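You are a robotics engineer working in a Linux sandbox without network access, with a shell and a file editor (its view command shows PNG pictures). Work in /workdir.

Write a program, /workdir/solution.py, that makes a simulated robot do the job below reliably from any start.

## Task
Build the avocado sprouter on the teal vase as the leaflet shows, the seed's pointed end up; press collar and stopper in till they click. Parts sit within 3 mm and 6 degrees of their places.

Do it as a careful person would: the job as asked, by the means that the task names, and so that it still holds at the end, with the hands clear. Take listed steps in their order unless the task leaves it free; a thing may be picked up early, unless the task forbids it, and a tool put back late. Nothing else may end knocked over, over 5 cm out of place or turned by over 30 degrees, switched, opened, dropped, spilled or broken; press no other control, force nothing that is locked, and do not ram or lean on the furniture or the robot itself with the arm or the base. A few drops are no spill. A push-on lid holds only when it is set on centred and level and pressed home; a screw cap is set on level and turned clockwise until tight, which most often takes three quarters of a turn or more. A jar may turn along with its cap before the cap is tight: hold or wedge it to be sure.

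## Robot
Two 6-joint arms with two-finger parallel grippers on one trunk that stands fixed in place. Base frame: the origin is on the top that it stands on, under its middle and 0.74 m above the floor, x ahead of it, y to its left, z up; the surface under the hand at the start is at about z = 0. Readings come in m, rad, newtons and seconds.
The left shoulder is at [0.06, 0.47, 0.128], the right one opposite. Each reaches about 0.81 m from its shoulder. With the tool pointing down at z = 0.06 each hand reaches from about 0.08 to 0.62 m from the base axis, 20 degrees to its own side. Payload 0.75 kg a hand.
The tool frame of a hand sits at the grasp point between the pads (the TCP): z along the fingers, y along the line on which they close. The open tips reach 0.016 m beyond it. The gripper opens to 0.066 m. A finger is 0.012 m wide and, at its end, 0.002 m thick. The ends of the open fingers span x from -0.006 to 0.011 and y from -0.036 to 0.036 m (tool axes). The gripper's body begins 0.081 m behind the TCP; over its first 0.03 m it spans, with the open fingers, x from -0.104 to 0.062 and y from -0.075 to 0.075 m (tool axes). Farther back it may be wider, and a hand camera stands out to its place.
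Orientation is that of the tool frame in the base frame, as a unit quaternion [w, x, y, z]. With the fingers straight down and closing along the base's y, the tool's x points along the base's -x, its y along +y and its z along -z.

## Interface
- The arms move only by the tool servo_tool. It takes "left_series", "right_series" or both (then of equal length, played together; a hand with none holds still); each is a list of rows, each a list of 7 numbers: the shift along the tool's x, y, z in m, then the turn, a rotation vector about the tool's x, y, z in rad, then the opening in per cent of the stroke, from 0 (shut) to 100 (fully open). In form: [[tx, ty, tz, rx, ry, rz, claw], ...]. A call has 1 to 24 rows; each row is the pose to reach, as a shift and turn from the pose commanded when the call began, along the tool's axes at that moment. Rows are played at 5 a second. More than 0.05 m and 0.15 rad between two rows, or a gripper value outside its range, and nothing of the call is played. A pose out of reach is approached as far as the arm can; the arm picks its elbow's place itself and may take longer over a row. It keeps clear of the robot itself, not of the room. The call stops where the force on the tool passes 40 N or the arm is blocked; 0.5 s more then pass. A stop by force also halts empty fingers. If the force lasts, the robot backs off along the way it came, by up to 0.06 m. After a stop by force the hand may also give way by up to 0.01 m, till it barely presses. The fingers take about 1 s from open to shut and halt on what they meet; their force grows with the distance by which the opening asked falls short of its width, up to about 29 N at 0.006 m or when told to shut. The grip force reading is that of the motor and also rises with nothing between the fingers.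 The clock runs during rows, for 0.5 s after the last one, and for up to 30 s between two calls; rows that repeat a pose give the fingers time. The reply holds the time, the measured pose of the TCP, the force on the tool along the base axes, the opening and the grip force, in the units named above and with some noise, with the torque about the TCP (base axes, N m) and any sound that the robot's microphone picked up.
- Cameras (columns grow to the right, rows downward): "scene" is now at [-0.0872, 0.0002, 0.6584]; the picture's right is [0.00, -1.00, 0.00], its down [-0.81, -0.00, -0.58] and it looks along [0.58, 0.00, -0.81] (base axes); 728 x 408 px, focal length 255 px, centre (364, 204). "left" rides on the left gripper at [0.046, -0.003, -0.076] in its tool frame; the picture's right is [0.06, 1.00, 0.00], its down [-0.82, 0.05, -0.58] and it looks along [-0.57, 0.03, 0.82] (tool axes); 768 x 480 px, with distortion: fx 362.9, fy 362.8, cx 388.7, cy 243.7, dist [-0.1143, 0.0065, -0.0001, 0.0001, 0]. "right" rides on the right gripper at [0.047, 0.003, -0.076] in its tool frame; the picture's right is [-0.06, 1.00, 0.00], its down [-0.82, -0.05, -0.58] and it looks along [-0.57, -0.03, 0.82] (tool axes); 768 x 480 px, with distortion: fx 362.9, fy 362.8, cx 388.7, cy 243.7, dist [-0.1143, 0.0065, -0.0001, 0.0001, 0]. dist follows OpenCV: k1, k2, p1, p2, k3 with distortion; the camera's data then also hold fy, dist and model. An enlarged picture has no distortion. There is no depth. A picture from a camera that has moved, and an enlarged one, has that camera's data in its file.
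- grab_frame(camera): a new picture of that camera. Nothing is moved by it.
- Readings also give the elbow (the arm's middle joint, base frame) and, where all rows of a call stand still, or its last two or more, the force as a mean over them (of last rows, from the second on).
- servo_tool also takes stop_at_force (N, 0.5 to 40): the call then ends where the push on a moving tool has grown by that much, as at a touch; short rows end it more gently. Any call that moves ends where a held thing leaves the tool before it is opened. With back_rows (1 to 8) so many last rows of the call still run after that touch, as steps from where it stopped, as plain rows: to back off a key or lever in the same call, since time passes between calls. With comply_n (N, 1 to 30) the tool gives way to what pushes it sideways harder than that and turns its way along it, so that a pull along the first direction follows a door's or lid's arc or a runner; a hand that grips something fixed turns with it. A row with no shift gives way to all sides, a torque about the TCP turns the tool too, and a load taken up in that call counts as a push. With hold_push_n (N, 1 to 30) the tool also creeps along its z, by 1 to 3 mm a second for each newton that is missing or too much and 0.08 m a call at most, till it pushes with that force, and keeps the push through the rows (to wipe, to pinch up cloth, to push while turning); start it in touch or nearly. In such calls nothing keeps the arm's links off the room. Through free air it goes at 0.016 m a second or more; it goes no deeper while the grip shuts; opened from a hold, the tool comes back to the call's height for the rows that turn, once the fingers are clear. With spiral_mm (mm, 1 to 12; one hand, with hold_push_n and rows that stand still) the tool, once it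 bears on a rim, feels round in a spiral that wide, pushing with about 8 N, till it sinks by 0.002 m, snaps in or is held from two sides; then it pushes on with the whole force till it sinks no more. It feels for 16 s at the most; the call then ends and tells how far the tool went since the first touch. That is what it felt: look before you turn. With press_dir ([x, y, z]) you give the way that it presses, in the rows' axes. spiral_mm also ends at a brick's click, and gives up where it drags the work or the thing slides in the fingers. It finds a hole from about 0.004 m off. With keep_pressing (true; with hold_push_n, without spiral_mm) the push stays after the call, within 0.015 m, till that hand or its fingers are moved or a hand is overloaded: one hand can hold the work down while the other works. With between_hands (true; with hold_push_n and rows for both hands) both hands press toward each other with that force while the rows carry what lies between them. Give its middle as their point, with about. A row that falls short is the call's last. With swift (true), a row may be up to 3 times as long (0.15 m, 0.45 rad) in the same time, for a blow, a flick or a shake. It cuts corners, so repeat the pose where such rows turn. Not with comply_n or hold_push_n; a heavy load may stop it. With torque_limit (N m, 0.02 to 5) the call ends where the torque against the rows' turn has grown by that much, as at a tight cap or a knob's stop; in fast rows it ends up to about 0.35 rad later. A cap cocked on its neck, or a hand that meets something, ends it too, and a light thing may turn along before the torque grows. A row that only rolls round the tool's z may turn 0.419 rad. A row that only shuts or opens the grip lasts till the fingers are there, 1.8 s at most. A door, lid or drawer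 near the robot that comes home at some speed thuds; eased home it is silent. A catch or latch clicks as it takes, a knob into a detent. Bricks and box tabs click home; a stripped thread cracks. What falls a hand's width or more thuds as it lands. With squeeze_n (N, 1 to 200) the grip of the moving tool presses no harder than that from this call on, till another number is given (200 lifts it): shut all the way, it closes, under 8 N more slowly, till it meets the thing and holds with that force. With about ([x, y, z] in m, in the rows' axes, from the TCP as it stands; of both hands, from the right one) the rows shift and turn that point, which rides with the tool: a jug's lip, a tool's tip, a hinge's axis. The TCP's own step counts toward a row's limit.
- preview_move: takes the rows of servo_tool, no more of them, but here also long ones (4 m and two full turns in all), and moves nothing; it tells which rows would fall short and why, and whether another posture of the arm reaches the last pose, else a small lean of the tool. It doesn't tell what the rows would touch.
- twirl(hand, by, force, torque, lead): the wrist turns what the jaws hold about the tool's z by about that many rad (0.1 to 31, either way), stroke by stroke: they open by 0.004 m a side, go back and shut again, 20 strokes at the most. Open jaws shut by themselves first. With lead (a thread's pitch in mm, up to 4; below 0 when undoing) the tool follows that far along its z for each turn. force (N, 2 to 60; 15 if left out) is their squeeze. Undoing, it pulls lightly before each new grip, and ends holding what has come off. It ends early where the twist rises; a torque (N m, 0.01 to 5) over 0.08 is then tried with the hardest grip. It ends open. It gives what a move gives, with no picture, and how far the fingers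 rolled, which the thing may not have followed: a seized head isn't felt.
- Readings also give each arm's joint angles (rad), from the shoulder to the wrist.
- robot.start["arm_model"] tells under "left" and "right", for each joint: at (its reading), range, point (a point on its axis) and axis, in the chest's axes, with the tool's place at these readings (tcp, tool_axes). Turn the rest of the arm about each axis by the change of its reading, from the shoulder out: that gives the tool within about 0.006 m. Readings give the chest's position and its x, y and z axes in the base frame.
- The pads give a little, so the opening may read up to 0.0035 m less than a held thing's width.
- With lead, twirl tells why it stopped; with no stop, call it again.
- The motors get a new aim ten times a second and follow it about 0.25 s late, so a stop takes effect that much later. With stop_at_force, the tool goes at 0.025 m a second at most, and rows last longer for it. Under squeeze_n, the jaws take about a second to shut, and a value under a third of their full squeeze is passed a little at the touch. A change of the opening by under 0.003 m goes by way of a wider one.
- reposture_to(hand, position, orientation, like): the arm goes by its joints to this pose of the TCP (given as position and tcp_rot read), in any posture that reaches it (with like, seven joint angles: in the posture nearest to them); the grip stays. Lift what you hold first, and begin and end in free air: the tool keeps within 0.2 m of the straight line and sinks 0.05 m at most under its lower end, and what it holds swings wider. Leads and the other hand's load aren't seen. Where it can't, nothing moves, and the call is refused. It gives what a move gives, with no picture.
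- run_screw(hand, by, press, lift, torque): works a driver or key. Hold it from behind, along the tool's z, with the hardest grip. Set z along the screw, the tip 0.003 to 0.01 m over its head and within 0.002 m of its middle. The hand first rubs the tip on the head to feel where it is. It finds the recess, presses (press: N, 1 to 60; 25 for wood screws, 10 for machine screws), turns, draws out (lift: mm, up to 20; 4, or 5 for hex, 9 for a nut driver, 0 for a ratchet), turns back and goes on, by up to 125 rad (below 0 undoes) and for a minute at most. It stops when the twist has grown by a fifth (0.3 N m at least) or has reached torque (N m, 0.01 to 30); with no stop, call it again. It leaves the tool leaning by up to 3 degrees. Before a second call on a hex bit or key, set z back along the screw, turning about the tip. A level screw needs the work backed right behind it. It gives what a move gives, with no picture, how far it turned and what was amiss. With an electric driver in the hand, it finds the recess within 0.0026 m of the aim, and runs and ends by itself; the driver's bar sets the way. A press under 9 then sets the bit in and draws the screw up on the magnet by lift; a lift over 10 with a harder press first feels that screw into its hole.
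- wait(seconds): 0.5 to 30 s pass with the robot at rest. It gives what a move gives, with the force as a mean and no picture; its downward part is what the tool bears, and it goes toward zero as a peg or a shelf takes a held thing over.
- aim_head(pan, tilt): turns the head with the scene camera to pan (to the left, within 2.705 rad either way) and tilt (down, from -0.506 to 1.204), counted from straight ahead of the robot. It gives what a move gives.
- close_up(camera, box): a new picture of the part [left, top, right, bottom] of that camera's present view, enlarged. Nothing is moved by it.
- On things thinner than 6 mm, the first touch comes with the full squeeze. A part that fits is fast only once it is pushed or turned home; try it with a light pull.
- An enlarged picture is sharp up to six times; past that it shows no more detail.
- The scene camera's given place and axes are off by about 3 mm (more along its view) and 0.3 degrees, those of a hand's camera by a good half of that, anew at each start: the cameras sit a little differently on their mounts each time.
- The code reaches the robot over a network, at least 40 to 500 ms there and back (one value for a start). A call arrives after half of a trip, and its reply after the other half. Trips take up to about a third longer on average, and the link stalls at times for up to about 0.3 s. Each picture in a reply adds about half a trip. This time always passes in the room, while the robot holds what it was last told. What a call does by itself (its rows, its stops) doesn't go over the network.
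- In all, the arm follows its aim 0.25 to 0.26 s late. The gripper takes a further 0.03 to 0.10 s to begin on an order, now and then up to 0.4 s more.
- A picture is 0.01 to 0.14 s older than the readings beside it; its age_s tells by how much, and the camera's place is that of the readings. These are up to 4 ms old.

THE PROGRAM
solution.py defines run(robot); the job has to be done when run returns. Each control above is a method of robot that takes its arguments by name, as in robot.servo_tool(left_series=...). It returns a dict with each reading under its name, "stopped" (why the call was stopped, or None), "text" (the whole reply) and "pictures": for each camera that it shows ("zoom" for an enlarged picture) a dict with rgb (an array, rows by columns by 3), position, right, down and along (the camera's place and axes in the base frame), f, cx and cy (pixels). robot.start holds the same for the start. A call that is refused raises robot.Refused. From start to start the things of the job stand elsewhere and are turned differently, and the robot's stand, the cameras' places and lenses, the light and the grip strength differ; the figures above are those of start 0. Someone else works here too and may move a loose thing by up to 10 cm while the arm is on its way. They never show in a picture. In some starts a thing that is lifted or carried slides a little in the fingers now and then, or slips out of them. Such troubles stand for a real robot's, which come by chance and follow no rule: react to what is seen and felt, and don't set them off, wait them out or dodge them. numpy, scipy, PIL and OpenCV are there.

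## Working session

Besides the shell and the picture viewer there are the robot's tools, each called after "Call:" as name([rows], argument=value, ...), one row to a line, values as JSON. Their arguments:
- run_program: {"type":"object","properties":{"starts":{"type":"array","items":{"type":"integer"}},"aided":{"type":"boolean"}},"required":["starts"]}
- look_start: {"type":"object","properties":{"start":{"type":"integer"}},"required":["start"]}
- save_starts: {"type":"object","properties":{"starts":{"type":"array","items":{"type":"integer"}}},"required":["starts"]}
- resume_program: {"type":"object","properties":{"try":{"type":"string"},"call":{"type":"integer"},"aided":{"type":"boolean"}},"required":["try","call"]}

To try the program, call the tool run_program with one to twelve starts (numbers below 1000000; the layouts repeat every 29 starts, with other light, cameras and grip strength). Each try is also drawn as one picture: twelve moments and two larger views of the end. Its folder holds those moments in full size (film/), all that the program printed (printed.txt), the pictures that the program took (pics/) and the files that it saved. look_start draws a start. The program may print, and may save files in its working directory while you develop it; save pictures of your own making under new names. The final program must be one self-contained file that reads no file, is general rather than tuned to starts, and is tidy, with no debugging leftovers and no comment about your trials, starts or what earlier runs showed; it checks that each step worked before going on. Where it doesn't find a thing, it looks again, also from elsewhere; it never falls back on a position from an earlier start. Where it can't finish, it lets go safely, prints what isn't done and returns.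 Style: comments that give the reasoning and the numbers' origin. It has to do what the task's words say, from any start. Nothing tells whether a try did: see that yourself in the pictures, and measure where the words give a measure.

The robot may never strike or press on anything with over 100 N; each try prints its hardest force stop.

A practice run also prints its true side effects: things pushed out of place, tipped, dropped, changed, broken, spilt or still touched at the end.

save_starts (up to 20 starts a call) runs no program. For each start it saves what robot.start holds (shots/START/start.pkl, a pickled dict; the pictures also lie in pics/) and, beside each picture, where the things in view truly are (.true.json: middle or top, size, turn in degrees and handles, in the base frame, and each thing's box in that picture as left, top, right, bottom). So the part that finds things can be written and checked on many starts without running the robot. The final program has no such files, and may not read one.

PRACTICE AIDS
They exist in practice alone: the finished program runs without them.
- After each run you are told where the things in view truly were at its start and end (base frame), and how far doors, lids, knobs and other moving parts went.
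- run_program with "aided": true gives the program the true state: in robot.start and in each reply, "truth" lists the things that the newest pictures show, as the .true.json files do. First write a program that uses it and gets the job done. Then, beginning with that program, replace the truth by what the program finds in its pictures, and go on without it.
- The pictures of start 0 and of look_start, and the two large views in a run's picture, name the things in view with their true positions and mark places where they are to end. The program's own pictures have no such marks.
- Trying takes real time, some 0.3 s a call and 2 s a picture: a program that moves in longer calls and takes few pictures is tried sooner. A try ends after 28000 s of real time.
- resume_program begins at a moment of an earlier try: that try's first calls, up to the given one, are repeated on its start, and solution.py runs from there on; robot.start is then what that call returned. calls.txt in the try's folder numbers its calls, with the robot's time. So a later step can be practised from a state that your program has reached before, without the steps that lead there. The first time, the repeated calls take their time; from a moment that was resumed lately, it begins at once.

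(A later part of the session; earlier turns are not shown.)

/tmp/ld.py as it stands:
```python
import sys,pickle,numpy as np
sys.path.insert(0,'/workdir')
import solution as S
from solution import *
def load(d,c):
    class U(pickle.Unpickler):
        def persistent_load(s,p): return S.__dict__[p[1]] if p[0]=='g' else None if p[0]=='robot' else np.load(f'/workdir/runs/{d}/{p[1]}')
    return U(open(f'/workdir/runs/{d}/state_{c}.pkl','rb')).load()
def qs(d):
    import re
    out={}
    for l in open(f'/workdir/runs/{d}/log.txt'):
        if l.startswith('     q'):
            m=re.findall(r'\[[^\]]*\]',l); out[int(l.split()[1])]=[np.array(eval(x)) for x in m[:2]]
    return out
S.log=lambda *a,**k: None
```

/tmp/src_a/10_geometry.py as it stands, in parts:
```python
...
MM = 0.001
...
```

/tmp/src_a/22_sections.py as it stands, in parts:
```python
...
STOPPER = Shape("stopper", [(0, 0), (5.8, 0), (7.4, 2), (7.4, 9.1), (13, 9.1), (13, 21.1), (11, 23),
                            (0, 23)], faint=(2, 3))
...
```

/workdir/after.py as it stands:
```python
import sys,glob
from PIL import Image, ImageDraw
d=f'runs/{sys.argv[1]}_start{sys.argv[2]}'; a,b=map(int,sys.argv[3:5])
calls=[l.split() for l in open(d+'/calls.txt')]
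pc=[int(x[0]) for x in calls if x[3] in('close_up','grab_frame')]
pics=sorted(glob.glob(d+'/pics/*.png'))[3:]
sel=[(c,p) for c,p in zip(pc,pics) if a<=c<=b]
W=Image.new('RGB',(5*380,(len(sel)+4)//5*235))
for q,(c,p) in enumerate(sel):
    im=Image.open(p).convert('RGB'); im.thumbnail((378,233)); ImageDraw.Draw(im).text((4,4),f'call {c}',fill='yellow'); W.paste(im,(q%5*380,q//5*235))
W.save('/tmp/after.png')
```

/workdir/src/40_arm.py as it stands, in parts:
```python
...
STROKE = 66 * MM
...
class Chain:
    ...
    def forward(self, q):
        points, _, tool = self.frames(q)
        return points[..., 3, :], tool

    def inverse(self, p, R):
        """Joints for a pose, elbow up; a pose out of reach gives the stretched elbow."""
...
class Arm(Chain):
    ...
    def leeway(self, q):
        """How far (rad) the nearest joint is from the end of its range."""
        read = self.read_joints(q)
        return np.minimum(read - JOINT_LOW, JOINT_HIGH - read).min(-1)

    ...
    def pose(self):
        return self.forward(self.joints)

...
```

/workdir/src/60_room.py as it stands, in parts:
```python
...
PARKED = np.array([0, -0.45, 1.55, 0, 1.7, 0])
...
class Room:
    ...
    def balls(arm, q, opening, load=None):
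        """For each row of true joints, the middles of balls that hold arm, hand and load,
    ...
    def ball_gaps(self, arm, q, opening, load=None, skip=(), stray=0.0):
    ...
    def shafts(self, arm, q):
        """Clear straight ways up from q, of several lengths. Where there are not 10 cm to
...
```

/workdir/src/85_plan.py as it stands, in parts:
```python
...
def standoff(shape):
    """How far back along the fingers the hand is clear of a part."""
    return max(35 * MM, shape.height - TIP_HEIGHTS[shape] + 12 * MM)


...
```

Call:
run_program(starts=[247,251,242,234,237,245,254,246,249,253,241,239])

```text
start 247: the program ran to its end; ended at 537 s after 320 calls; force stops 0; side effects: none; picture: runs/064_start247/film.png
truly, at the start (base frame, m): sprouting vase middle [0.375, 0.06, 0.056], turned 18.0 degrees; seed cradle middle [0.214, -0.012, 0.01], turned 117.0 degrees; avocado seed middle [0.122, -0.117, 0.022], turned 85.0 degrees; glass dome middle [0.421, -0.057, 0.042], turned -90.0 degrees; cork collar middle [0.312, -0.375, 0.011], turned 84.0 degrees; vent stopper middle [0.46, -0.284, 0.012], turned -139.0 degrees; sprouter parts tray middle [0.322, -0.22, 0.007], turned -90.0 degrees; sprouter leaflet middle [0.582, -0.024, 0.133], turned -90.0 degrees
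truly, at the end (base frame, m): sprouting vase middle [0.375, 0.06, 0.056], turned 18.0 degrees; seed cradle middle [0.375, 0.059, 0.126], turned 132.0 degrees; avocado seed middle [0.375, 0.059, 0.145], turned 115.0 degrees; glass dome middle [0.376, 0.059, 0.167], turned -120.0 degrees; cork collar middle [0.375, 0.06, 0.115], turned 85.0 degrees; vent stopper middle [0.376, 0.059, 0.211], turned -65.0 degrees; sprouter parts tray middle [0.322, -0.22, 0.007], turned -90.0 degrees
[55] collar right 1.34 pitch 25 [0.372 0.06  0.104]
[90] press
[99]    heard snap stopped None
[103] cradle left 0.76 pitch 18 [0.376 0.06  0.118]
[141] seed left 0.74 pitch 18 [0.376 0.06  0.123]
[187] dome left 0.93 pitch 26 [0.376 0.06  0.125]
[231] stopper right 2.16 pitch 10 [0.24 0.   0.  ]
[264] stopper left 0.79 pitch 17 [0.377 0.059 0.2  ]
[306] press
[314]    heard snap, pop stopped None
[316]    heard snap stopped None
The sprouter is built.

start 251: the program ran to its end; ended at 592 s after 330 calls; force stops 0; side effects: none; picture: runs/064_start251/film.png
truly, at the start (base frame, m): sprouting vase middle [0.208, 0.058, 0.056], turned -178.0 degrees; seed cradle middle [0.3, -0.342, 0.01], turned -123.0 degrees; avocado seed middle [0.394, -0.308, 0.022], turned 164.0 degrees; glass dome middle [0.376, 0.127, 0.042], turned 157.0 degrees; cork collar middle [0.277, -0.099, 0.016], turned -167.0 degrees; vent stopper middle [0.159, -0.335, 0.012], turned -10.0 degrees; sprouter leaflet middle [0.533, -0.086, 0.133], turned -91.0 degrees; sprouter parts tray middle [0.272, -0.17, 0.007], turned -90.0 degrees
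truly, at the end (base frame, m): sprouting vase middle [0.208, 0.057, 0.056], turned -178.0 degrees; seed cradle middle [0.208, 0.058, 0.126], turned -80.0 degrees; avocado seed middle [0.208, 0.059, 0.145], turned -137.0 degrees; glass dome middle [0.208, 0.057, 0.167], turned 127.0 degrees; cork collar middle [0.208, 0.057, 0.115], turned -150.0 degrees; vent stopper middle [0.208, 0.057, 0.211], turned -6.0 degrees
[50] collar right 0.75 pitch 17 [0.208 0.057 0.104]
[83]    heard snap stopped None
[90] cradle right 0.91 pitch 10 [0.209 0.057 0.116]
[133] seed right 0.81 pitch 18 [0.209 0.058 0.123]
[178] dome left 0.36 pitch 11 [0.21  0.057 0.125]
[215] stopper right 10.8 pitch -43 [ 0.132 -0.08   0.013]
[248] stopper right 5.62 pitch -34 [ 0.12 -0.08  0.  ]
[280] stopper left 0.69 pitch 17 [0.21  0.058 0.199]
[318] press
[327]    heard snap stopped None
The sprouter is built.

start 242: the program ran to its end; ended at 490 s after 288 calls; force stops 0; side effects: none; picture: runs/064_start242/film.png
truly, at the start (base frame, m): sprouting vase middle [0.205, 0.017, 0.056], turned -178.0 degrees; seed cradle middle [0.087, -0.148, 0.01], turned 98.0 degrees; avocado seed middle [0.32, -0.12, 0.027], turned -18.0 degrees; glass dome middle [0.241, -0.396, 0.042], turned 143.0 degrees; cork collar middle [0.327, 0.117, 0.011], turned 151.0 degrees; vent stopper middle [0.375, -0.291, 0.012], turned -8.0 degrees; sprouter parts tray middle [0.272, -0.22, 0.007], turned -90.0 degrees; sprouter leaflet middle [0.527, 0.023, 0.133], turned -83.0 degrees
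truly, at the end (base frame, m): sprouting vase middle [0.205, 0.017, 0.056], turned -178.0 degrees; seed cradle middle [0.205, 0.016, 0.126], turned 83.0 degrees; avocado seed middle [0.205, 0.018, 0.145], turned -8.0 degrees; glass dome middle [0.206, 0.016, 0.167], turned 173.0 degrees; cork collar middle [0.205, 0.017, 0.115], turned 121.0 degrees; vent stopper middle [0.206, 0.016, 0.211], turned 68.0 degrees; sprouter parts tray middle [0.271, -0.22, 0.007], turned -90.0 degrees
[51] collar left 0.67 pitch 10 [0.203 0.017 0.104]
[84] press
[94]    heard snap stopped None
[98] cradle right 0.81 pitch 10 [0.206 0.017 0.118]
[139] seed right 0.81 pitch 11 [0.206 0.017 0.123]
[145] Setback: the seed is no longer where it was
[157] seed right 0.7 pitch 10 [0.203 0.017 0.123]
[201] dome right 0.75 pitch 10 [0.205 0.017 0.125]
[238] stopper right 1.28 pitch 17 [0.206 0.016 0.199]
[277] press
[285]    heard snap stopped None
The sprouter is built.

start 234: the program ran to its end; ended at 295 s after 147 calls; force stops 0; side effects: none; picture: runs/064_start234/film.png
truly, at the start (base frame, m): sprouting vase middle [0.204, 0.077, 0.056], turned 73.0 degrees; seed cradle middle [0.184, -0.033, 0.01], turned -63.0 degrees; avocado seed middle [0.417, -0.289, 0.022], turned 138.0 degrees; glass dome middle [0.246, -0.398, 0.042], turned 156.0 degrees; cork collar middle [0.257, -0.22, 0.016], turned 124.0 degrees; vent stopper middle [0.101, -0.18, 0.012], turned -116.0 degrees; sprouter leaflet middle [0.504, 0.031, 0.133], turned -93.0 degrees; sprouter parts tray middle [0.222, -0.22, 0.007], turned -90.0 degrees
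truly, at the end (base frame, m): sprouting vase middle [0.204, 0.077, 0.056], turned 73.0 degrees; seed cradle middle [0.204, 0.078, 0.126], turned -77.0 degrees; avocado seed middle [0.493, -0.285, 0.022], turned 146.0 degrees; glass dome middle [0.246, -0.398, 0.042], turned 156.0 degrees; cork collar middle [0.204, 0.077, 0.115], turned 153.0 degrees; vent stopper middle [0.101, -0.18, 0.012], turned -116.0 degrees; sprouter parts tray middle [0.222, -0.22, 0.007], turned -90.0 degrees; sprouter leaflet middle [0.504, 0.031, 0.133], turned -93.0 degrees
[55] collar right 0.9 pitch 17 [0.207 0.075 0.104]
[91] press
[100]    heard snap stopped None
[104] cradle left 0.82 pitch 10 [0.209 0.077 0.117]
[140] seed right 4.13 pitch -41 [ 0.16 -0.04  0.  ]
[147] Setback: the seed is no longer where it was
[147] Setback: no clear way for the right arm
[147] Setback: no clear way for the right arm
[147] Setback: no clear way for the right arm
[147] Setback: no clear way for the right arm
[147] Setback: no clear way for the right arm
[147] Setback: no clear way for the right arm
[147] Setback: no clear way for the right arm
[147] Setback: no clear way for the right arm
[147] Setback: no clear way for the right arm
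[147] Setback: no clear way for the right arm
[147] Setback: no clear way for the right arm
Not done: the seed is not in its place; the dome is not in its place; the stopper is not in its place; last setback: no clear way for the right arm

start 237: the program ran to its end; ended at 673 s after 324 calls; force stops 0; side effects: none; picture: runs/064_start237/film.png
truly, at the start (base frame, m): sprouting vase middle [0.273, 0.091, 0.056], turned -99.0 degrees; seed cradle middle [0.418, -0.031, 0.011], turned 35.0 degrees; avocado seed middle [0.324, -0.34, 0.022], turned 133.0 degrees; glass dome middle [0.193, -0.059, 0.042], turned 44.0 degrees; cork collar middle [0.356, -0.118, 0.016], turned -90.0 degrees; vent stopper middle [0.266, -0.129, 0.017], turned -37.0 degrees; sprouter parts tray middle [0.322, -0.17, 0.007], turned -90.0 degrees; sprouter leaflet middle [0.597, 0.022, 0.133], turned -84.0 degrees
truly, at the end (base frame, m): sprouting vase middle [0.273, 0.091, 0.056], turned -99.0 degrees; seed cradle middle [0.273, 0.091, 0.126], turned 51.0 degrees; avocado seed middle [0.273, 0.092, 0.145], turned 148.0 degrees; glass dome middle [0.273, 0.091, 0.167], turned 59.0 degrees; cork collar middle [0.273, 0.091, 0.115], turned -63.0 degrees; vent stopper middle [0.273, 0.091, 0.211], turned -37.0 degrees
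[53] collar right 1.05 pitch 25 [0.276 0.09  0.104]
[59] Setback: the collar is no longer where it was
[73] collar right 1.06 pitch 17 [0.273 0.089 0.104]
[115] press
[123]    heard snap stopped None
[128] cradle right 0.94 pitch 19 [0.276 0.09  0.118]
[184] seed right 1.26 pitch 24 [0.276 0.09  0.122]
[230] dome left 0.4 pitch 18 [0.276 0.09  0.125]
[269] stopper left 1.07 pitch 25 [0.277 0.09  0.199]
[310] press
[320]    heard snap stopped None
The sprouter is built.

start 245: the program ran to its end; ended at 869 s after 405 calls; force stops 0; side effects: none; picture: runs/064_start245/film.png
truly, at the start (base frame, m): sprouting vase middle [0.165, 0.163, 0.056], turned -160.0 degrees; seed cradle middle [0.331, 0.018, 0.01], turned -96.0 degrees; avocado seed middle [0.329, -0.231, 0.022], turned 5.0 degrees; glass dome middle [0.075, -0.257, 0.042], turned -131.0 degrees; cork collar middle [0.22, -0.21, 0.016], turned 101.0 degrees; vent stopper middle [-0.023, -0.08, 0.012], turned -138.0 degrees; sprouter leaflet middle [0.498, 0.064, 0.133], turned -86.0 degrees; sprouter parts tray middle [0.222, -0.17, 0.007], turned -90.0 degrees
truly, at the end (base frame, m): sprouting vase middle [0.165, 0.163, 0.056], turned -160.0 degrees; seed cradle middle [0.165, 0.162, 0.126], turned -111.0 degrees; avocado seed middle [0.165, 0.162, 0.145], turned 80.0 degrees; glass dome middle [0.164, 0.162, 0.167], turned -115.0 degrees; cork collar middle [0.165, 0.163, 0.115], turned 115.0 degrees; vent stopper middle [0.164, 0.162, 0.211], turned -20.0 degrees
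[55] collar right 2.06 pitch 10 [0.22 0.02 0.  ]
[88] collar left 0.63 pitch 9 [0.164 0.161 0.104]
[121] press
[130]    heard snap stopped None
[134] cradle left 0.72 pitch 10 [0.167 0.164 0.118]
[177] seed right 2.06 pitch 10 [0.14 0.02 0.  ]
[213] seed left 0.63 pitch 9 [0.167 0.162 0.123]
[253] dome right 1.89 pitch -5 [0.14 0.02 0.  ]
[286] dome left 0.34 pitch 9 [0.167 0.162 0.126]
[324] stopper right 3.53 pitch -21 [ 0.1  -0.04  0.  ]
[324] Setback: no clear way for the right arm
[333] stopper right 3.84 pitch -27 [0.14 0.   0.  ]
[369] stopper left 0.69 pitch 10 [0.165 0.162 0.199]
[399]    heard snap stopped None
The sprouter is built.

start 254: the program ran to its end; ended at 1352 s after 702 calls; force stops 0; side effects: none; picture: runs/064_start254/film.png
truly, at the start (base frame, m): sprouting vase middle [0.297, 0.068, 0.056], turned -42.0 degrees; seed cradle middle [0.449, 0.072, 0.01], turned 94.0 degrees; avocado seed middle [0.446, -0.189, 0.022], turned 123.0 degrees; glass dome middle [0.252, -0.319, 0.042], turned 172.0 degrees; cork collar middle [0.355, -0.084, 0.016], turned -117.0 degrees; vent stopper middle [0.355, -0.333, 0.012], turned -30.0 degrees; sprouter parts tray middle [0.322, -0.17, 0.007], turned -90.0 degrees; sprouter leaflet middle [0.609, -0.027, 0.133], turned -93.0 degrees
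truly, at the end (base frame, m): sprouting vase middle [0.297, 0.068, 0.056], turned -42.0 degrees; seed cradle middle [0.297, 0.068, 0.126], turned 75.0 degrees; avocado seed middle [0.297, 0.069, 0.145], turned 169.0 degrees; glass dome middle [0.296, 0.069, 0.167], turned 1.0 degrees; cork collar middle [0.297, 0.068, 0.115], turned -117.0 degrees; vent stopper middle [0.631, -0.319, 0.012], turned 57.0 degrees
[53] collar right 0.9 pitch 18 [0.297 0.068 0.104]
[93] press
[102]    heard snap stopped None
[106] cradle left 0.72 pitch 18 [0.297 0.067 0.118]
[115] Setback: the cradle is no longer where it was
[128] cradle left 0.71 pitch 10 [0.295 0.067 0.117]
[175] seed right 1.05 pitch 25 [0.298 0.069 0.123]
[224] dome right 1.64 pitch 25 [0.296 0.068 0.125]
[242]    heard None stopped stopped in row 9 (right hand): the held thing left the tool; the commanded pose is now the measured one
[242] Setback: the right arm was stopped: stopped in row 9 (right hand): the held thing left the tool; the commanded pose is now the measured one
[279] dome right 2.83 pitch -48 [0.1  0.14 0.  ]
[313] dome left 0.4 pitch 9 [0.294 0.067 0.126]
[358] Setback: the stopper was not found
[389] Setback: the stopper was not found
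[421] Setback: the stopper was not found
[453] Setback: the stopper was not found
[485] Setback: the stopper was not found
[517] Setback: the stopper was not found
[549] Setback: the stopper was not found
[580] Setback: the stopper was not found
[610] Setback: the stopper was not found
[640] Setback: the stopper was not found
[671] Setback: the stopper was not found
[702] Setback: the stopper was not found
Not done: the stopper is not in its place; last setback: the stopper was not found

start 246: the program ran to its end; ended at 653 s after 308 calls; force stops 0; side effects: none; picture: runs/064_start246/film.png
truly, at the start (base frame, m): sprouting vase middle [0.287, 0.084, 0.056], turned 162.0 degrees; seed cradle middle [0.146, -0.09, 0.01], turned -89.0 degrees; avocado seed middle [0.232, -0.338, 0.022], turned -133.0 degrees; glass dome middle [0.405, -0.011, 0.042], turned 152.0 degrees; cork collar middle [0.434, -0.096, 0.011], turned 87.0 degrees; vent stopper middle [0.22, -0.192, 0.012], turned 180.0 degrees; sprouter parts tray middle [0.322, -0.17, 0.007], turned -78.0 degrees; sprouter leaflet middle [0.598, 0.06, 0.133], turned -88.0 degrees
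truly, at the end (base frame, m): sprouting vase middle [0.287, 0.084, 0.056], turned 162.0 degrees; seed cradle middle [0.286, 0.085, 0.126], turned -74.0 degrees; avocado seed middle [0.286, 0.084, 0.145], turned 152.0 degrees; glass dome middle [0.286, 0.085, 0.167], turned 153.0 degrees; cork collar middle [0.287, 0.084, 0.115], turned 132.0 degrees; vent stopper middle [0.286, 0.085, 0.211], turned -105.0 degrees
[54] collar right 0.96 pitch 25 [0.283 0.084 0.104]
[93] press
[106]    heard snap stopped None
[111] cradle left 0.75 pitch 17 [0.285 0.085 0.118]
[149] seed right 1.4 pitch 24 [0.285 0.086 0.122]
[200] dome left 0.46 pitch 18 [0.285 0.086 0.125]
[235] stopper right 2.36 pitch 10 [0.16 0.   0.  ]
[268] stopper left 0.71 pitch 9 [0.285 0.087 0.199]
[303]    heard snap stopped None
The sprouter is built.

start 249: the program ran to its end; ended at 598 s after 333 calls; force stops 0; side effects: none; picture: runs/064_start249/film.png
truly, at the start (base frame, m): sprouting vase middle [0.306, 0.083, 0.056], turned -33.0 degrees; seed cradle middle [0.098, -0.246, 0.01], turned 176.0 degrees; avocado seed middle [0.209, -0.135, 0.022], turned 94.0 degrees; glass dome middle [0.342, -0.251, 0.047], turned 78.0 degrees; cork collar middle [0.344, -0.09, 0.016], turned 124.0 degrees; vent stopper middle [0.264, -0.329, 0.012], turned 28.0 degrees; sprouter parts tray middle [0.322, -0.17, 0.007], turned -90.0 degrees; sprouter leaflet middle [0.587, -0.038, 0.133], turned -97.0 degrees
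truly, at the end (base frame, m): sprouting vase middle [0.306, 0.083, 0.056], turned -33.0 degrees; seed cradle middle [0.306, 0.084, 0.126], turned -108.0 degrees; avocado seed middle [0.306, 0.084, 0.145], turned 78.0 degrees; glass dome middle [0.306, 0.084, 0.167], turned 120.0 degrees; cork collar middle [0.306, 0.083, 0.115], turned 139.0 degrees; vent stopper middle [0.306, 0.084, 0.211], turned 75.0 degrees
[53] collar left 0.91 pitch 17 [0.297 0.084 0.104]
[89]    heard snap stopped None
[95] cradle right 1.47 pitch 24 [0.3   0.085 0.116]
[136] seed left 1.04 pitch 19 [0.3   0.085 0.123]
[184] dome right 1.68 pitch 10 [0.16 0.   0.  ]
[218] dome left 0.35 pitch 9 [0.3   0.085 0.125]
[255] stopper right 2.15 pitch 2 [ 0.14 -0.08  0.  ]
[289] stopper left 0.71 pitch 16 [0.299 0.085 0.199]
[327]    heard snap stopped None
The sprouter is built.

start 253: the program ran to its end; ended at 526 s after 306 calls; force stops 0; side effects: none; picture: runs/064_start253/film.png
truly, at the start (base frame, m): sprouting vase middle [0.287, 0.048, 0.056], turned 90.0 degrees; seed cradle middle [0.16, -0.125, 0.01], turned -170.0 degrees; avocado seed middle [0.43, -0.056, 0.022], turned 112.0 degrees; glass dome middle [0.371, -0.197, 0.047], turned -109.0 degrees; cork collar middle [0.356, -0.118, 0.016], turned -90.0 degrees; vent stopper middle [0.238, -0.324, 0.012], turned -118.0 degrees; sprouter parts tray middle [0.322, -0.17, 0.007], turned -90.0 degrees; sprouter leaflet middle [0.609, 0.109, 0.133], turned -91.0 degrees
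truly, at the end (base frame, m): sprouting vase middle [0.287, 0.048, 0.056], turned 90.0 degrees; seed cradle middle [0.287, 0.047, 0.126], turned -153.0 degrees; avocado seed middle [0.287, 0.048, 0.145], turned 143.0 degrees; glass dome middle [0.286, 0.046, 0.167], turned -95.0 degrees; cork collar middle [0.287, 0.048, 0.115], turned -13.0 degrees; vent stopper middle [0.286, 0.046, 0.211], turned 167.0 degrees
[53] collar right 0.95 pitch 17 [0.287 0.05  0.104]
[94] press
[104]    heard snap stopped None
[109] cradle left 0.82 pitch 17 [0.289 0.052 0.118]
[152] seed right 0.91 pitch 19 [0.29  0.051 0.123]
[196] dome right 0.82 pitch 26 [0.289 0.051 0.125]
[236] stopper right 1.48 pitch 26 [0.288 0.05  0.199]
[278] press
[287]    heard snap, pop stopped None
[288]    heard snap stopped None
[289]    heard pop stopped None
[289] press
[302]    heard snap stopped None
The sprouter is built.

start 241: the program ran to its end; ended at 593 s after 319 calls; force stops 0; side effects: none; picture: runs/064_start241/film.png
truly, at the start (base frame, m): sprouting vase middle [0.319, 0.089, 0.056], turned -104.0 degrees; seed cradle middle [0.33, -0.311, 0.011], turned 60.0 degrees; avocado seed middle [0.421, 0.052, 0.022], turned 95.0 degrees; glass dome middle [0.269, -0.083, 0.047], turned 48.0 degrees; cork collar middle [0.207, -0.181, 0.013], turned -5.0 degrees; vent stopper middle [0.376, -0.142, 0.017], turned 102.0 degrees; sprouter parts tray middle [0.322, -0.17, 0.007], turned -90.0 degrees; sprouter leaflet middle [0.597, 0.001, 0.133], turned -91.0 degrees
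truly, at the end (base frame, m): sprouting vase middle [0.319, 0.089, 0.056], turned -104.0 degrees; seed cradle middle [0.319, 0.089, 0.126], turned 32.0 degrees; avocado seed middle [0.319, 0.089, 0.145], turned 95.0 degrees; glass dome middle [0.319, 0.09, 0.167], turned 62.0 degrees; cork collar middle [0.319, 0.089, 0.115], turned -111.0 degrees; vent stopper middle [0.319, 0.09, 0.211], turned 144.0 degrees
[53] collar right 1.37 pitch 21 [0.316 0.087 0.104]
[91] press
[101]    heard snap stopped None
[105] cradle right 1.5 pitch 30 [0.319 0.088 0.118]
[152] seed left 0.91 pitch 3 [0.32  0.088 0.123]
[201] dome left 0.46 pitch 17 [0.32  0.088 0.126]
[238] stopper right 2.06 pitch 10 [0.16 0.   0.  ]
[273] stopper left 0.71 pitch 9 [0.32  0.089 0.199]
[305] press
[314]    heard snap, pop stopped None
[315]    heard snap stopped None
The sprouter is built.

start 239: the program ran to its end; ended at 528 s after 287 calls; force stops 0; side effects: none; picture: runs/064_start239/film.png
truly, at the start (base frame, m): sprouting vase middle [0.3, 0.051, 0.056], turned -82.0 degrees; seed cradle middle [0.409, 0.066, 0.01], turned -51.0 degrees; avocado seed middle [0.187, -0.072, 0.022], turned 16.0 degrees; glass dome middle [0.228, -0.342, 0.042], turned -125.0 degrees; cork collar middle [0.365, -0.153, 0.016], turned 16.0 degrees; vent stopper middle [0.312, -0.115, 0.017], turned 54.0 degrees; sprouter parts tray middle [0.322, -0.17, 0.007], turned -90.0 degrees; sprouter leaflet middle [0.605, 0.051, 0.133], turned -93.0 degrees
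truly, at the end (base frame, m): sprouting vase middle [0.3, 0.051, 0.056], turned -82.0 degrees; seed cradle middle [0.3, 0.051, 0.126], turned -7.0 degrees; avocado seed middle [0.299, 0.05, 0.145], turned 28.0 degrees; glass dome middle [0.3, 0.051, 0.167], turned 175.0 degrees; cork collar middle [0.3, 0.051, 0.115], turned 38.0 degrees; vent stopper middle [0.3, 0.051, 0.211], turned 39.0 degrees
[59] collar right 0.83 pitch 18 [0.303 0.05  0.104]
[103] press
[111]    heard snap stopped None
[116] cradle left 0.91 pitch 17 [0.301 0.051 0.118]
[163] seed left 0.67 pitch 17 [0.302 0.05  0.123]
[208] dome right 1.21 pitch 25 [0.302 0.05  0.125]
[247] stopper left 0.97 pitch 25 [0.301 0.05  0.2  ]
[281]    heard snap stopped None
The sprouter is built.
```

```bash
cd /workdir; python3 after.py 064 234 134 150; grep -v '^     q\|refit\|nudge' runs/064_start234/log.txt | sed -n '/\[104\]/,$p' | tail -42 | cut -c1-190; grep '^     q' runs/064_start234/log.txt | tail -8 | cut -c1-150;  grep -v '^     q\|refit\|nudge' runs/064_start234/log.txt | head -30 | cut -c1-150
```

```text
  arrive [-0.2  0.8 -0.4]
  width 0.0456
  load [-0.2  0.2  0.1] [ 0.   0.2 -0. ] 0.9 0.0456 | mine [188.6 -34.2  23.3] 0.4
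  direct 0.54
  route left 0.1 0.025 14 3 3
  load [-0.1  0.   0.2] [-0.1 -0.2  0. ] 0.9 0.0456 | mine [212.   63.3 155.5] 1.1
  seat collar [208.6  76.2  -0.2] 0.85 [-0.  0. -0.] 0.87 | mine [208.5  76.2 114.2] 0.0
  load [ 0. -0. -0.] [ 0.1  0.1 -0. ] 0.91 0.0456 | mine [209.4  77.2 140.2] 0.8
  seat collar [208.5  76.2  -0.3] 0.85 [-0.  0. -0.] 0.84 | mine [208.5  76.2 114.2] 0.0
  peck cradle 0.0006 0.0011
   lower [ 0.  -0.1  7.2] tilt 0.6 push 0.0 1
   lower [-0.4 -1.8  5.9] tilt 0.5 push -1.7 1
   lower [-0.1 -0.9  3.5] tilt 0.5 push -1.0 1
   lower [ 0.2 -0.3  0.1] tilt 0.3 push 0.0 1
   lower [-0.  -0.   4.7] tilt 0.3 push 0.0 1
   lower [0.1 0.1 2.8] tilt 0.3 push 0.0 1
   lower [ 0.3 -0.1 -0.4] tilt 0.4 push 1.3 1
  seat collar [208.5  76.3  -0.4] 0.87 [-0.  0. -0.] 0.92 | mine [208.5  76.3 114.1] 0.0
  set [-0.   0.3 -0.5] [ 0.4 -0.2] 0.92 | mine [208.5  76.5 125.3] 0.4
  route left 0.1 0.025 1 3 1
  confirm vase zoom_on 0.73
  confirm seed zoom_on 1.0
  confirm dome zoom_on 0.64
  confirm stopper zoom_on 0.81
  direct 21.58
[140] seed right 4.13 pitch -41 [ 0.16 -0.04  0.  ]
  route right 0.1 0.025 1 3 6
  confirm vase zoom_on 0.73
  confirm seed zoom_on 0.23
  confirm seed look_at 0.03
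[147] Setback: the seed is no longer where it was
[147] Setback: no clear way for the right arm
[147] Setback: no clear way for the right arm
[147] Setback: no clear way for the right arm
[147] Setback: no clear way for the right arm
[147] Setback: no clear way for the right arm
[147] Setback: no clear way for the right arm
[147] Setback: no clear way for the right arm
[147] Setback: no clear way for the right arm
[147] Setback: no clear way for the right arm
[147] Setback: no clear way for the right arm
[147] Setback: no clear way for the right arm
     q 134 [1.18, 0.127, 0.0, 1.707, 0.042, 1.185, -0.063] [-0.031, -0.475, 0.0, 1.58, 0.042, 1.672, -0.016] [-0.0247, -0.4683, 0.4207]
     q 135 [1.178, 0.127, 0.0, 1.716, 0.038, 1.178, -0.063] [-0.031, -0.475, 0.0, 1.58, 0.042, 1.672, -0.016] [-0.0247, -0.4683, 0.4207]
     q 136 [1.178, 0.086, 0.0, 1.656, 0.038, 1.281, -0.061] [-0.031, -0.475, 0.0, 1.58, 0.042, 1.672, -0.016] [-0.0247, -0.4683, 0.4207]
     q 137 [1.178, 0.086, 0.0, 1.656, 0.038, 1.281, -0.061] [-0.031, -0.475, 0.0, 1.58, 0.042, 1.672, -0.016] [-0.0247, -0.4683, 0.4207]
     q 139 [-0.051, -0.443, 0.0, 1.555, 0.061, 1.752, 0.026] [-0.031, -0.475, 0.0, 1.58, 0.042, 1.672, -0.016] [-0.0247, -0.4683, 0.4207]
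     q 141 [-0.051, -0.447, 0.0, 1.548, 0.061, 1.754, 0.026] [0.099, 0.571, 0.0, 1.37, 0.595, 1.71, 0.459] [0.2693, -0.4496, 0.3472]
     q 143 [-0.051, -0.447, 0.0, 1.548, 0.061, 1.754, 0.026] [0.099, 0.572, 0.0, 1.368, 0.595, 1.71, 0.459] [0.2693, -0.4496, 0.3472]
     q 146 [-0.051, -0.447, 0.0, 1.548, 0.063, 1.754, 0.026] [0.099, 0.572, 0.0, 1.368, 0.595, 1.71, 0.459] [0.2711, -0.4473, 0.3494]
tray 0.073
  spot vase 0.56
    vase [0.86]
  found vase [0.01 0.01 1.  ] | mine [203.1  73.1  55.7] 1.0
  perched? collar 0.27
  spot cradle 0.69
    cradle [0.87, 0.5, 0.33, 0.33, 0.32, 0.31]
  found cradle [0.02 0.01 1.  ] | mine [185.2 -35.7   8.9] 1.0
  spot stopper 0.72
    stopper [0.97, 0.6, 0.46, 0.38, 0.39, 0.41]
  found stopper [0. 0. 1.] | mine [ 102.5 -181.7   11.3] 0.2
  spot seed 0.81
    seed [0.89, 0.62, 0.96, 0.78, 0.95]
  found seed [ 0.87 -0.48 -0.06] | mine [ 420.8 -293.8   17.2] 93.2
  spot dome 0.84
    dome [0.65, 0.28, 0.47, 0.31, 0.29, 0.38]
  found dome [-0.    0.01  1.  ] | mine [ 246.8 -399.8   41.3] 0.6
  spot collar 0.36
    collar [0.91, 0.4, 0.38, 0.38, 0.42, 0.42]
  found collar [ 0.01 -0.    1.  ] | mine [ 257.3 -222.1   15.7] 0.8
fingers left [-0.8 -0.3  4.4] 0.9999979734420776
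  route left 0.1 0.025 1 3 1
learn left 0.96 34 moved [ 0.7 -2.6 -6. ] [-0.46 -3.27 -3.81] rms 0.15 0.15
  route left 0.1 0.025 1 3 1
learn left 0.95 31 moved [ 4.4 -2.   1.4] [-0.37  0.01 -0.1 ] rms 0.14 0.17
  route left 0.1 0.025 1 3 1
learn left 0.95 39 moved [-0.8 -0.3  0.5] [-0.07  0.01  0.18] rms 0.18 0.2
  route left 0.1 0.025 1 3 1
learn left 0.94 34 moved [-0.4  0.1 -0.3] [ 0.04 -0.07 -0.03] rms 0.2 0.2
  route left 0.1 0.025 1 3 3
```

View /tmp/after.png

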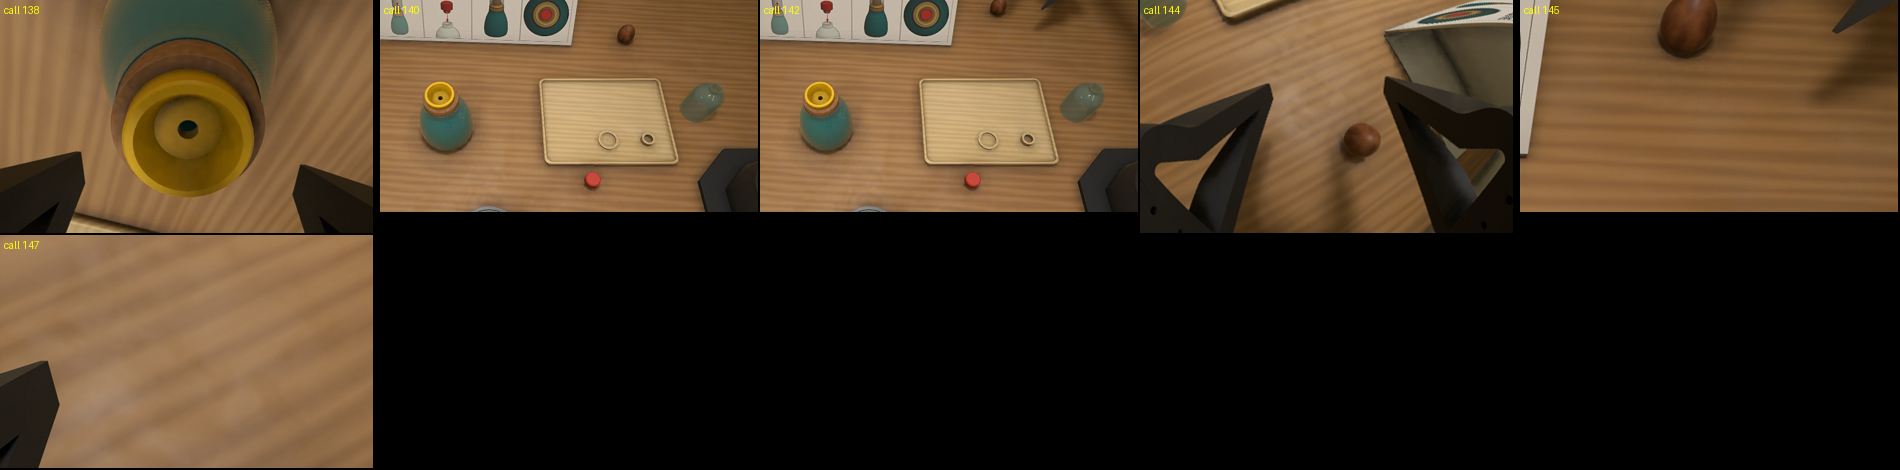

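View /workdir/runs/064_start254/film.png

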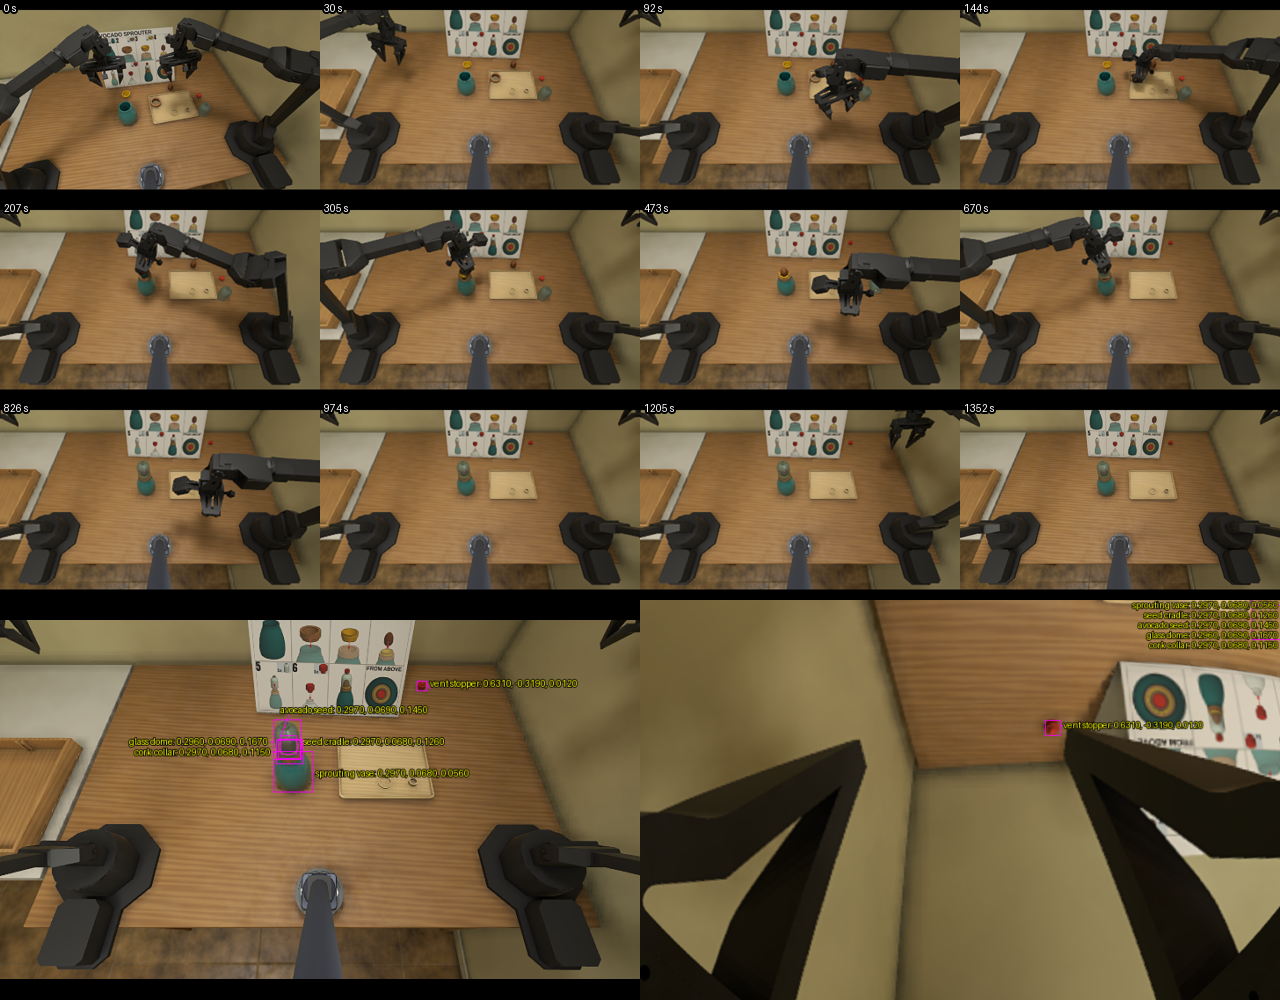

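```bash
cd /workdir && python3 after.py 064 254 220 256; grep -v '^     q\|refit' runs/064_start254/log.txt | sed -n '/\[224\]/,/\[279\]/p' | cut -c1-190 | head -50; grep '^     q' runs/064_start254/log.txt | awk '$2>=224 && $2<=246' | cut -d'[' -f1,3 | cut -c1-120; sed -n 224,246p runs/064_start254/calls.txt | tr '\n' ';'
```

```text
[224] dome right 1.64 pitch 25 [0.296 0.068 0.125]
  route right 0.1 0.025 1 3 14
  confirm vase zoom_on 0.71
  confirm dome zoom_on 0.71
  confirm stopper zoom_on 0.91
learn right 0.95 22 moved [-0.4  0.4 -0.5] [0.04 0.03 0.01] rms 0.25 0.59
    dome [0.69, 0.17, 0.2, 0.23, 0.2, 0.26, 0.69]
  standoff [-0.3 -0.1  0.4] [-0. -0.  1.] 0.69 | mine [ 249.6 -319.    41.8] 0.1
  arrive [ 0.5 -0.1  2.6]
    nudge [-0.4  0.1 -2. ] err [-0.9  0.4 -0.4] want [  0.    0.   12.   19.4 -19.1] got [  0.6  -1.4  16.2  27.4 -21.4] F [ 4.   2.1 -0.2]
    nudge [ 0.4 -0.2 -0.2] err [ 0.6 -0.1 -0.4] want [ 0.   0.   0.8  0.1 -3.6] got [ -0.8  -0.5   4.2   6.2 -11.1] F [ 4.4  2.6 -0.1]
  width 0.0537
  load [-0.1  0.5 -0.1] [ 0.1  0.1 -0.1] 0.68 0.0537 | mine [ 246.5 -320.2   61.3] 0.5
  direct 0.78
  route right 0.1 0.025 26 3 3
[242]    heard None stopped stopped in row 9 (right hand): the held thing left the tool; the commanded pose is now the measured one
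[242] Setback: the right arm was stopped: stopped in row 9 (right hand): the held thing left the tool; the commanded pose is now the measured one
  route right 0.1 0.025 1 3 1
tray 0.074
  spot vase 0.55
    vase [0.78]
    vase [0.58]
  found vase [0.02 0.01 1.  ] | mine [295.   67.5  55.8] 1.3
  perched? dome 0.19
  spot stopper 0.0
  spot dome 0.9
    dome [0.17, 0.22, 0.65, 0.25, 0.66, 0.65]
  found dome [ 1.   -0.03 -0.  ] | mine [ 309.1 -388.7   27.5] 90.1
  route right 0.1 0.025 6 3 1
  spot stopper 0.0
  route right 0.1 0.025 1 3 1
  spot stopper 0.0
  route right 0.1 0.025 1 3 1
  spot stopper 0.0
  route right 0.1 0.025 1 3 1
  spot stopper 0.0
  route right 0.1 0.025 1 3 1
  route left 0.1 0.025 1 3 1
  spot stopper 0.0
  route left 0.1 0.025 1 3 1
  spot stopper 0.0
  route left 0.1 0.025 1 3 1
  spot stopper 0.0
  route left 0.1 0.025 1 3 1
  spot stopper 0.0
  route left 0.1 0.025 1 3 1
  confirm vase zoom_on 0.69
  confirm dome zoom_on 0.66
  direct 10.97
[279] dome right 2.83 pitch -48 [0.1  0.14 0.  ]
     q 225 [0.257, -0.661, 0.0, 2.18, 0.372, 1.391, -0.986] 
     q 227 [0.257, -0.661, 0.0, 2.18, 0.372, 1.389, -0.986] 
     q 229 [0.244, -0.559, 0.0, 2.571, 0.457, 0.946, -1.213] 
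     q 230 [0.244, -0.559, 0.0, 2.571, 0.457, 0.946, -1.213] 
     q 232 [0.244, -0.559, 0.0, 2.573, 0.457, 0.944, -1.213] 
     q 234 [0.318, -0.482, 0.0, 2.615, 0.485, 0.805, -1.211] 
     q 235 [0.394, -0.333, 0.0, 2.651, 0.585, 0.611, -1.276] 
     q 236 [0.394, -0.335, 0.0, 2.669, 0.611, 0.59, -1.29] 
     q 237 [0.394, -0.335, 0.0, 2.672, 0.618, 0.579, -1.29] 
     q 238 [0.394, -0.337, 0.0, 2.674, 0.62, 0.579, -1.295] 
     q 239 [0.394, -0.405, 0.0, 2.641, 0.538, 0.675, -1.213] 
     q 240 [0.394, -0.407, 0.0, 2.639, 0.538, 0.675, -1.213] 
     q 242 [-0.009, -0.747, 0.0, 2.295, 0.431, 1.433, -1.265] 
     q 243 [-0.009, -0.747, 0.0, 2.299, 0.431, 1.429, -1.265] 
     q 244 [-0.005, -0.44, 0.0, 1.573, 0.003, 1.669, 0.08] 
224 414.8 s close_up;225 421.0 s servo_tool;226 421.3 s close_up;227 422.7 s wait;228 423.0 s grab_frame;229 426.9 s servo_tool;230 428.2 s wait;231 428.4 s grab_frame;232 431.6 s wait;233 431.8 s close_up;234 435.2 s servo_tool;235 438.6 s servo_tool;236 439.8 s servo_tool;237 441.0 s servo_tool;238 443.1 s servo_tool;239 445.5 s servo_tool;240 446.8 s wait;241 447.1 s close_up;242 452.7 s servo_tool;243 454.1 s servo_tool;244 458.6 s servo_tool;245 458.9 s close_up;246 459.3 s close_up;
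```

View /tmp/after.png

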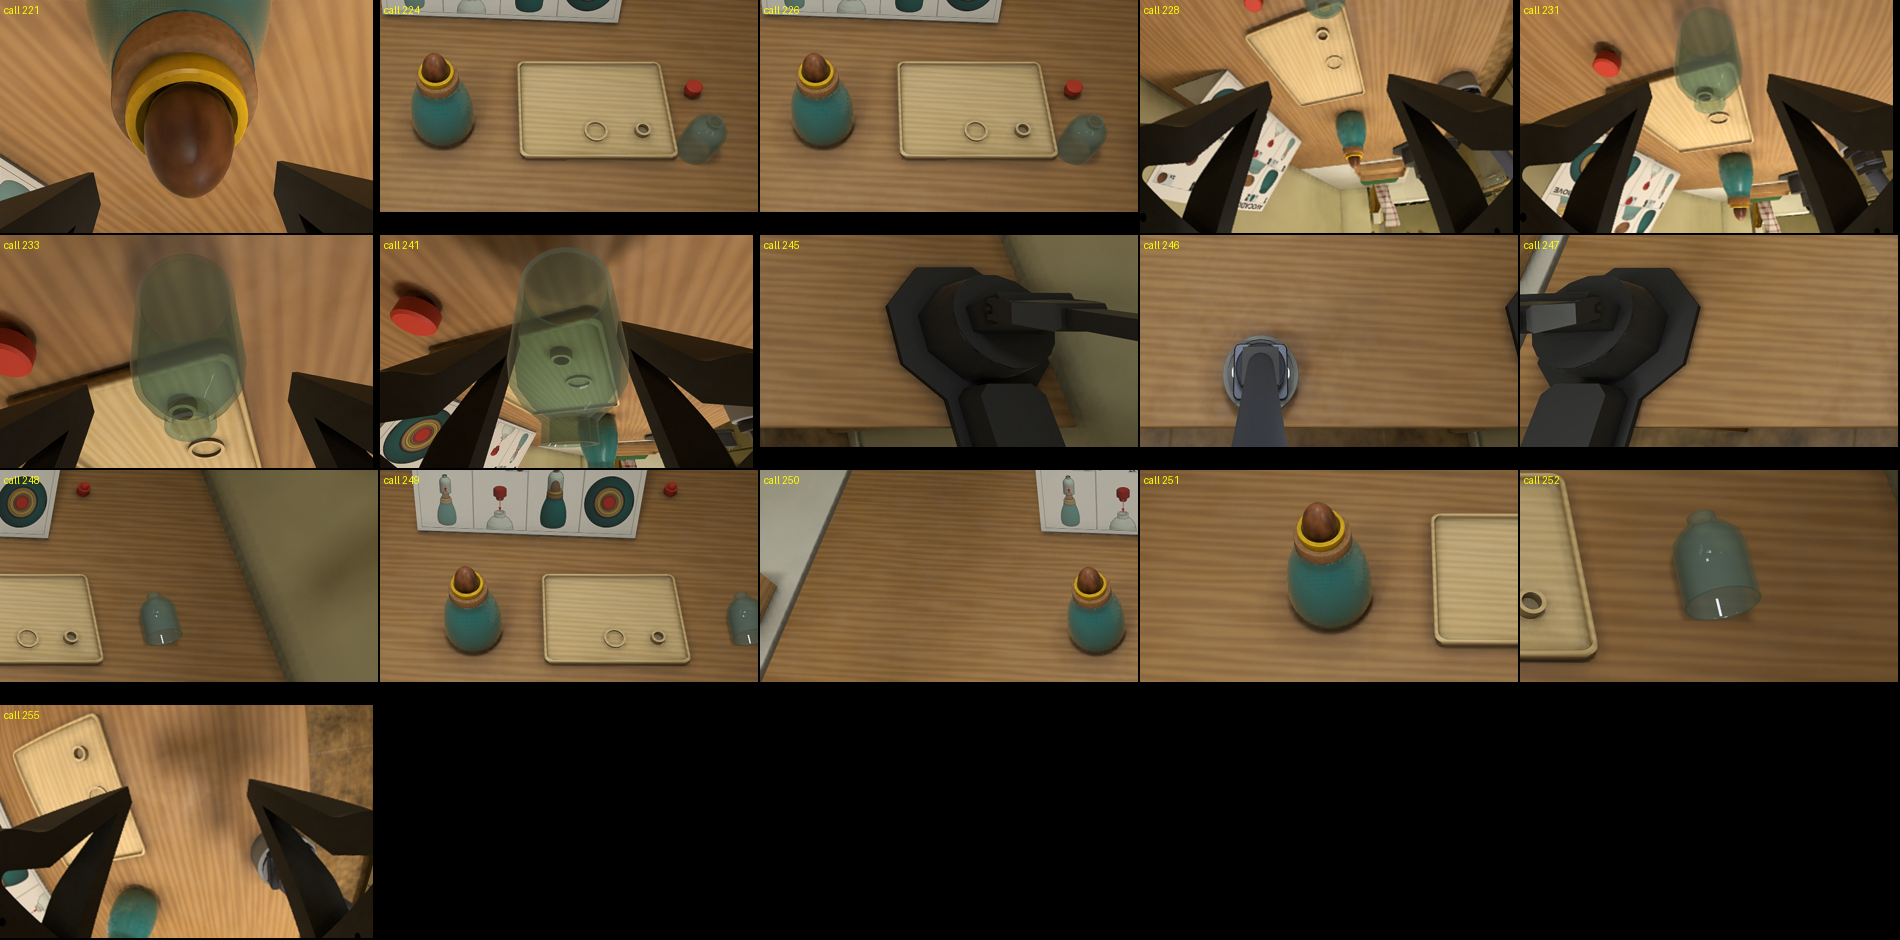

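```bash
cd /workdir && ls runs/064_start234/state_* | tr '\n' ' '; cat > /tmp/t234.py <<'E'
exec(open('/tmp/ld.py').read())
def worst(room,arm,q,stray=0):
    g=room.ball_gaps(arm,q,max(arm.opening,arm.width),arm.load,(),stray); pts,r=room.balls(arm,q,max(arm.opening,arm.width),arm.load); k=np.argmin(g); p,R=arm.forward(q)
    return f'gap {g[k]/MM:.1f} ball {k}/{len(g)} at {np.round(pts[k]/MM)} tool {np.round(R.T@(pts[k]-p)/MM)} r {r[k]/MM:.0f} leeway {arm.leeway(q):.2f}'
job=load('064_start234',147); room=job.room; arm=job.arms[1]
print(np.round(arm.pose[0]/MM),worst(room,arm,arm.joints)); print([len(s) for s in room.shafts(arm,arm.joints)]); print(worst(room,arm,room.shafts(arm,arm.joints)[-1][-1])); print(worst(room,arm,PARKED))
print('245'); import glob; print(glob.glob('runs/064_start245/state_3*'))
job=load('064_start245',324); room=job.room; arm=job.arms[1]
p,R=room.shunned[-1]; q=arm.inverse(p-R[:,2]*standoff(STOPPER),R); arm.opening=STROKE
print(worst(room,arm,q)); print([len(s) for s in room.shafts(arm,q)]); 
for s in room.shafts(arm,q): print(np.round(arm.forward(s[-1])[0]/MM),worst(room,arm,s[-1]))
E
python3 /tmp/t234.py; python3 - <<'E'
import json,glob
t=json.load(open(glob.glob('/workdir/shots/1005/pics/*scene.true.json')[0]))
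for x in t['things']:
    if 'leaflet' in x['name'] or 'tray' in x['name']: print(x)
E
cat wall_t.py | head -30; ls shots | tr '\n' ' '
```

```text
runs/064_start234/state_101.pkl runs/064_start234/state_128.pkl runs/064_start234/state_138.pkl runs/064_start234/state_54.pkl runs/064_start234/state_81.pkl runs/064_start234/state_91.pkl {'name': 'sprouter leaflet', 'centre': [0.533, -0.086, 0.133], 'size': [0.42, 0.193, 0.265], 'yaw': -91.0, 'tilt': 0, 'foot_top_z': [0.0, 0.265], 'box': [181, 43, 355, 204]}
{'name': 'sprouter parts tray', 'centre': [0.272, -0.17, 0.007], 'size': [0.24, 0.18, 0.014], 'yaw': -90.0, 'tilt': 0, 'foot_top_z': [0.0, 0.015], 'box': [290, 167, 395, 252]}
import glob,json,numpy as np,cv2
from solution import *
tiles=[]
for d in sorted(glob.glob('runs/05[67]_*')+glob.glob('runs/054_start15[5-9]')+glob.glob('runs/054_start161')):
    f=[p for p in sorted(glob.glob(d+'/pics/*scene.png')) if '000_' not in p]
    if not f: continue
    im=cv2.imread(f[0]); j=json.load(open(f[0][:-3]+'json')); j['rgb']=im[...,::-1]
    v=View(j)
    cells=level_grid([0.15,-0.72],(300,100),2*MM)
    t=sample(im,v.project(cells))[::-1,::-1].copy()
    t=np.uint8(np.clip(t*110./t.mean(),0,255))
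    c=int(99-(WALL_RIGHT+0.72)/0.002); r=int(299-(WALL_AHEAD-0.15)/0.002)
    t[::6,c]=(0,0,255); t[r,::6]=(0,0,255)
    cv2.putText(t,d[-3:],(2,290),0,.5,(0,255,255)); tiles.append(t)
tiles+= [0*tiles[0]]*(-len(tiles)%15)
cv2.imwrite('/tmp/wall.png',np.vstack([np.hstack(tiles[i:i+15]) for i in range(0,len(tiles),15)]))
0 1 10 1000 1001 1002 1003 1004 1005 1006 1007 1008 1009 1010 1011 1012 1013 1014 1015 1016 1017 1018 1019 11 12 13 14 15 16 17 18 19 2 20 21 22 23 24 25 26 27 28 3 4 5 6 7 8 9 Traceback (most recent call last):
  File "/tmp/t234.py", line 5, in <module>
    job=load('064_start234',147); room=job.room; arm=job.arms[1]
  File "<string>", line 8, in load
FileNotFoundError: [Errno 2] No such file or directory: '/workdir/runs/064_start234/state_147.pkl'
```

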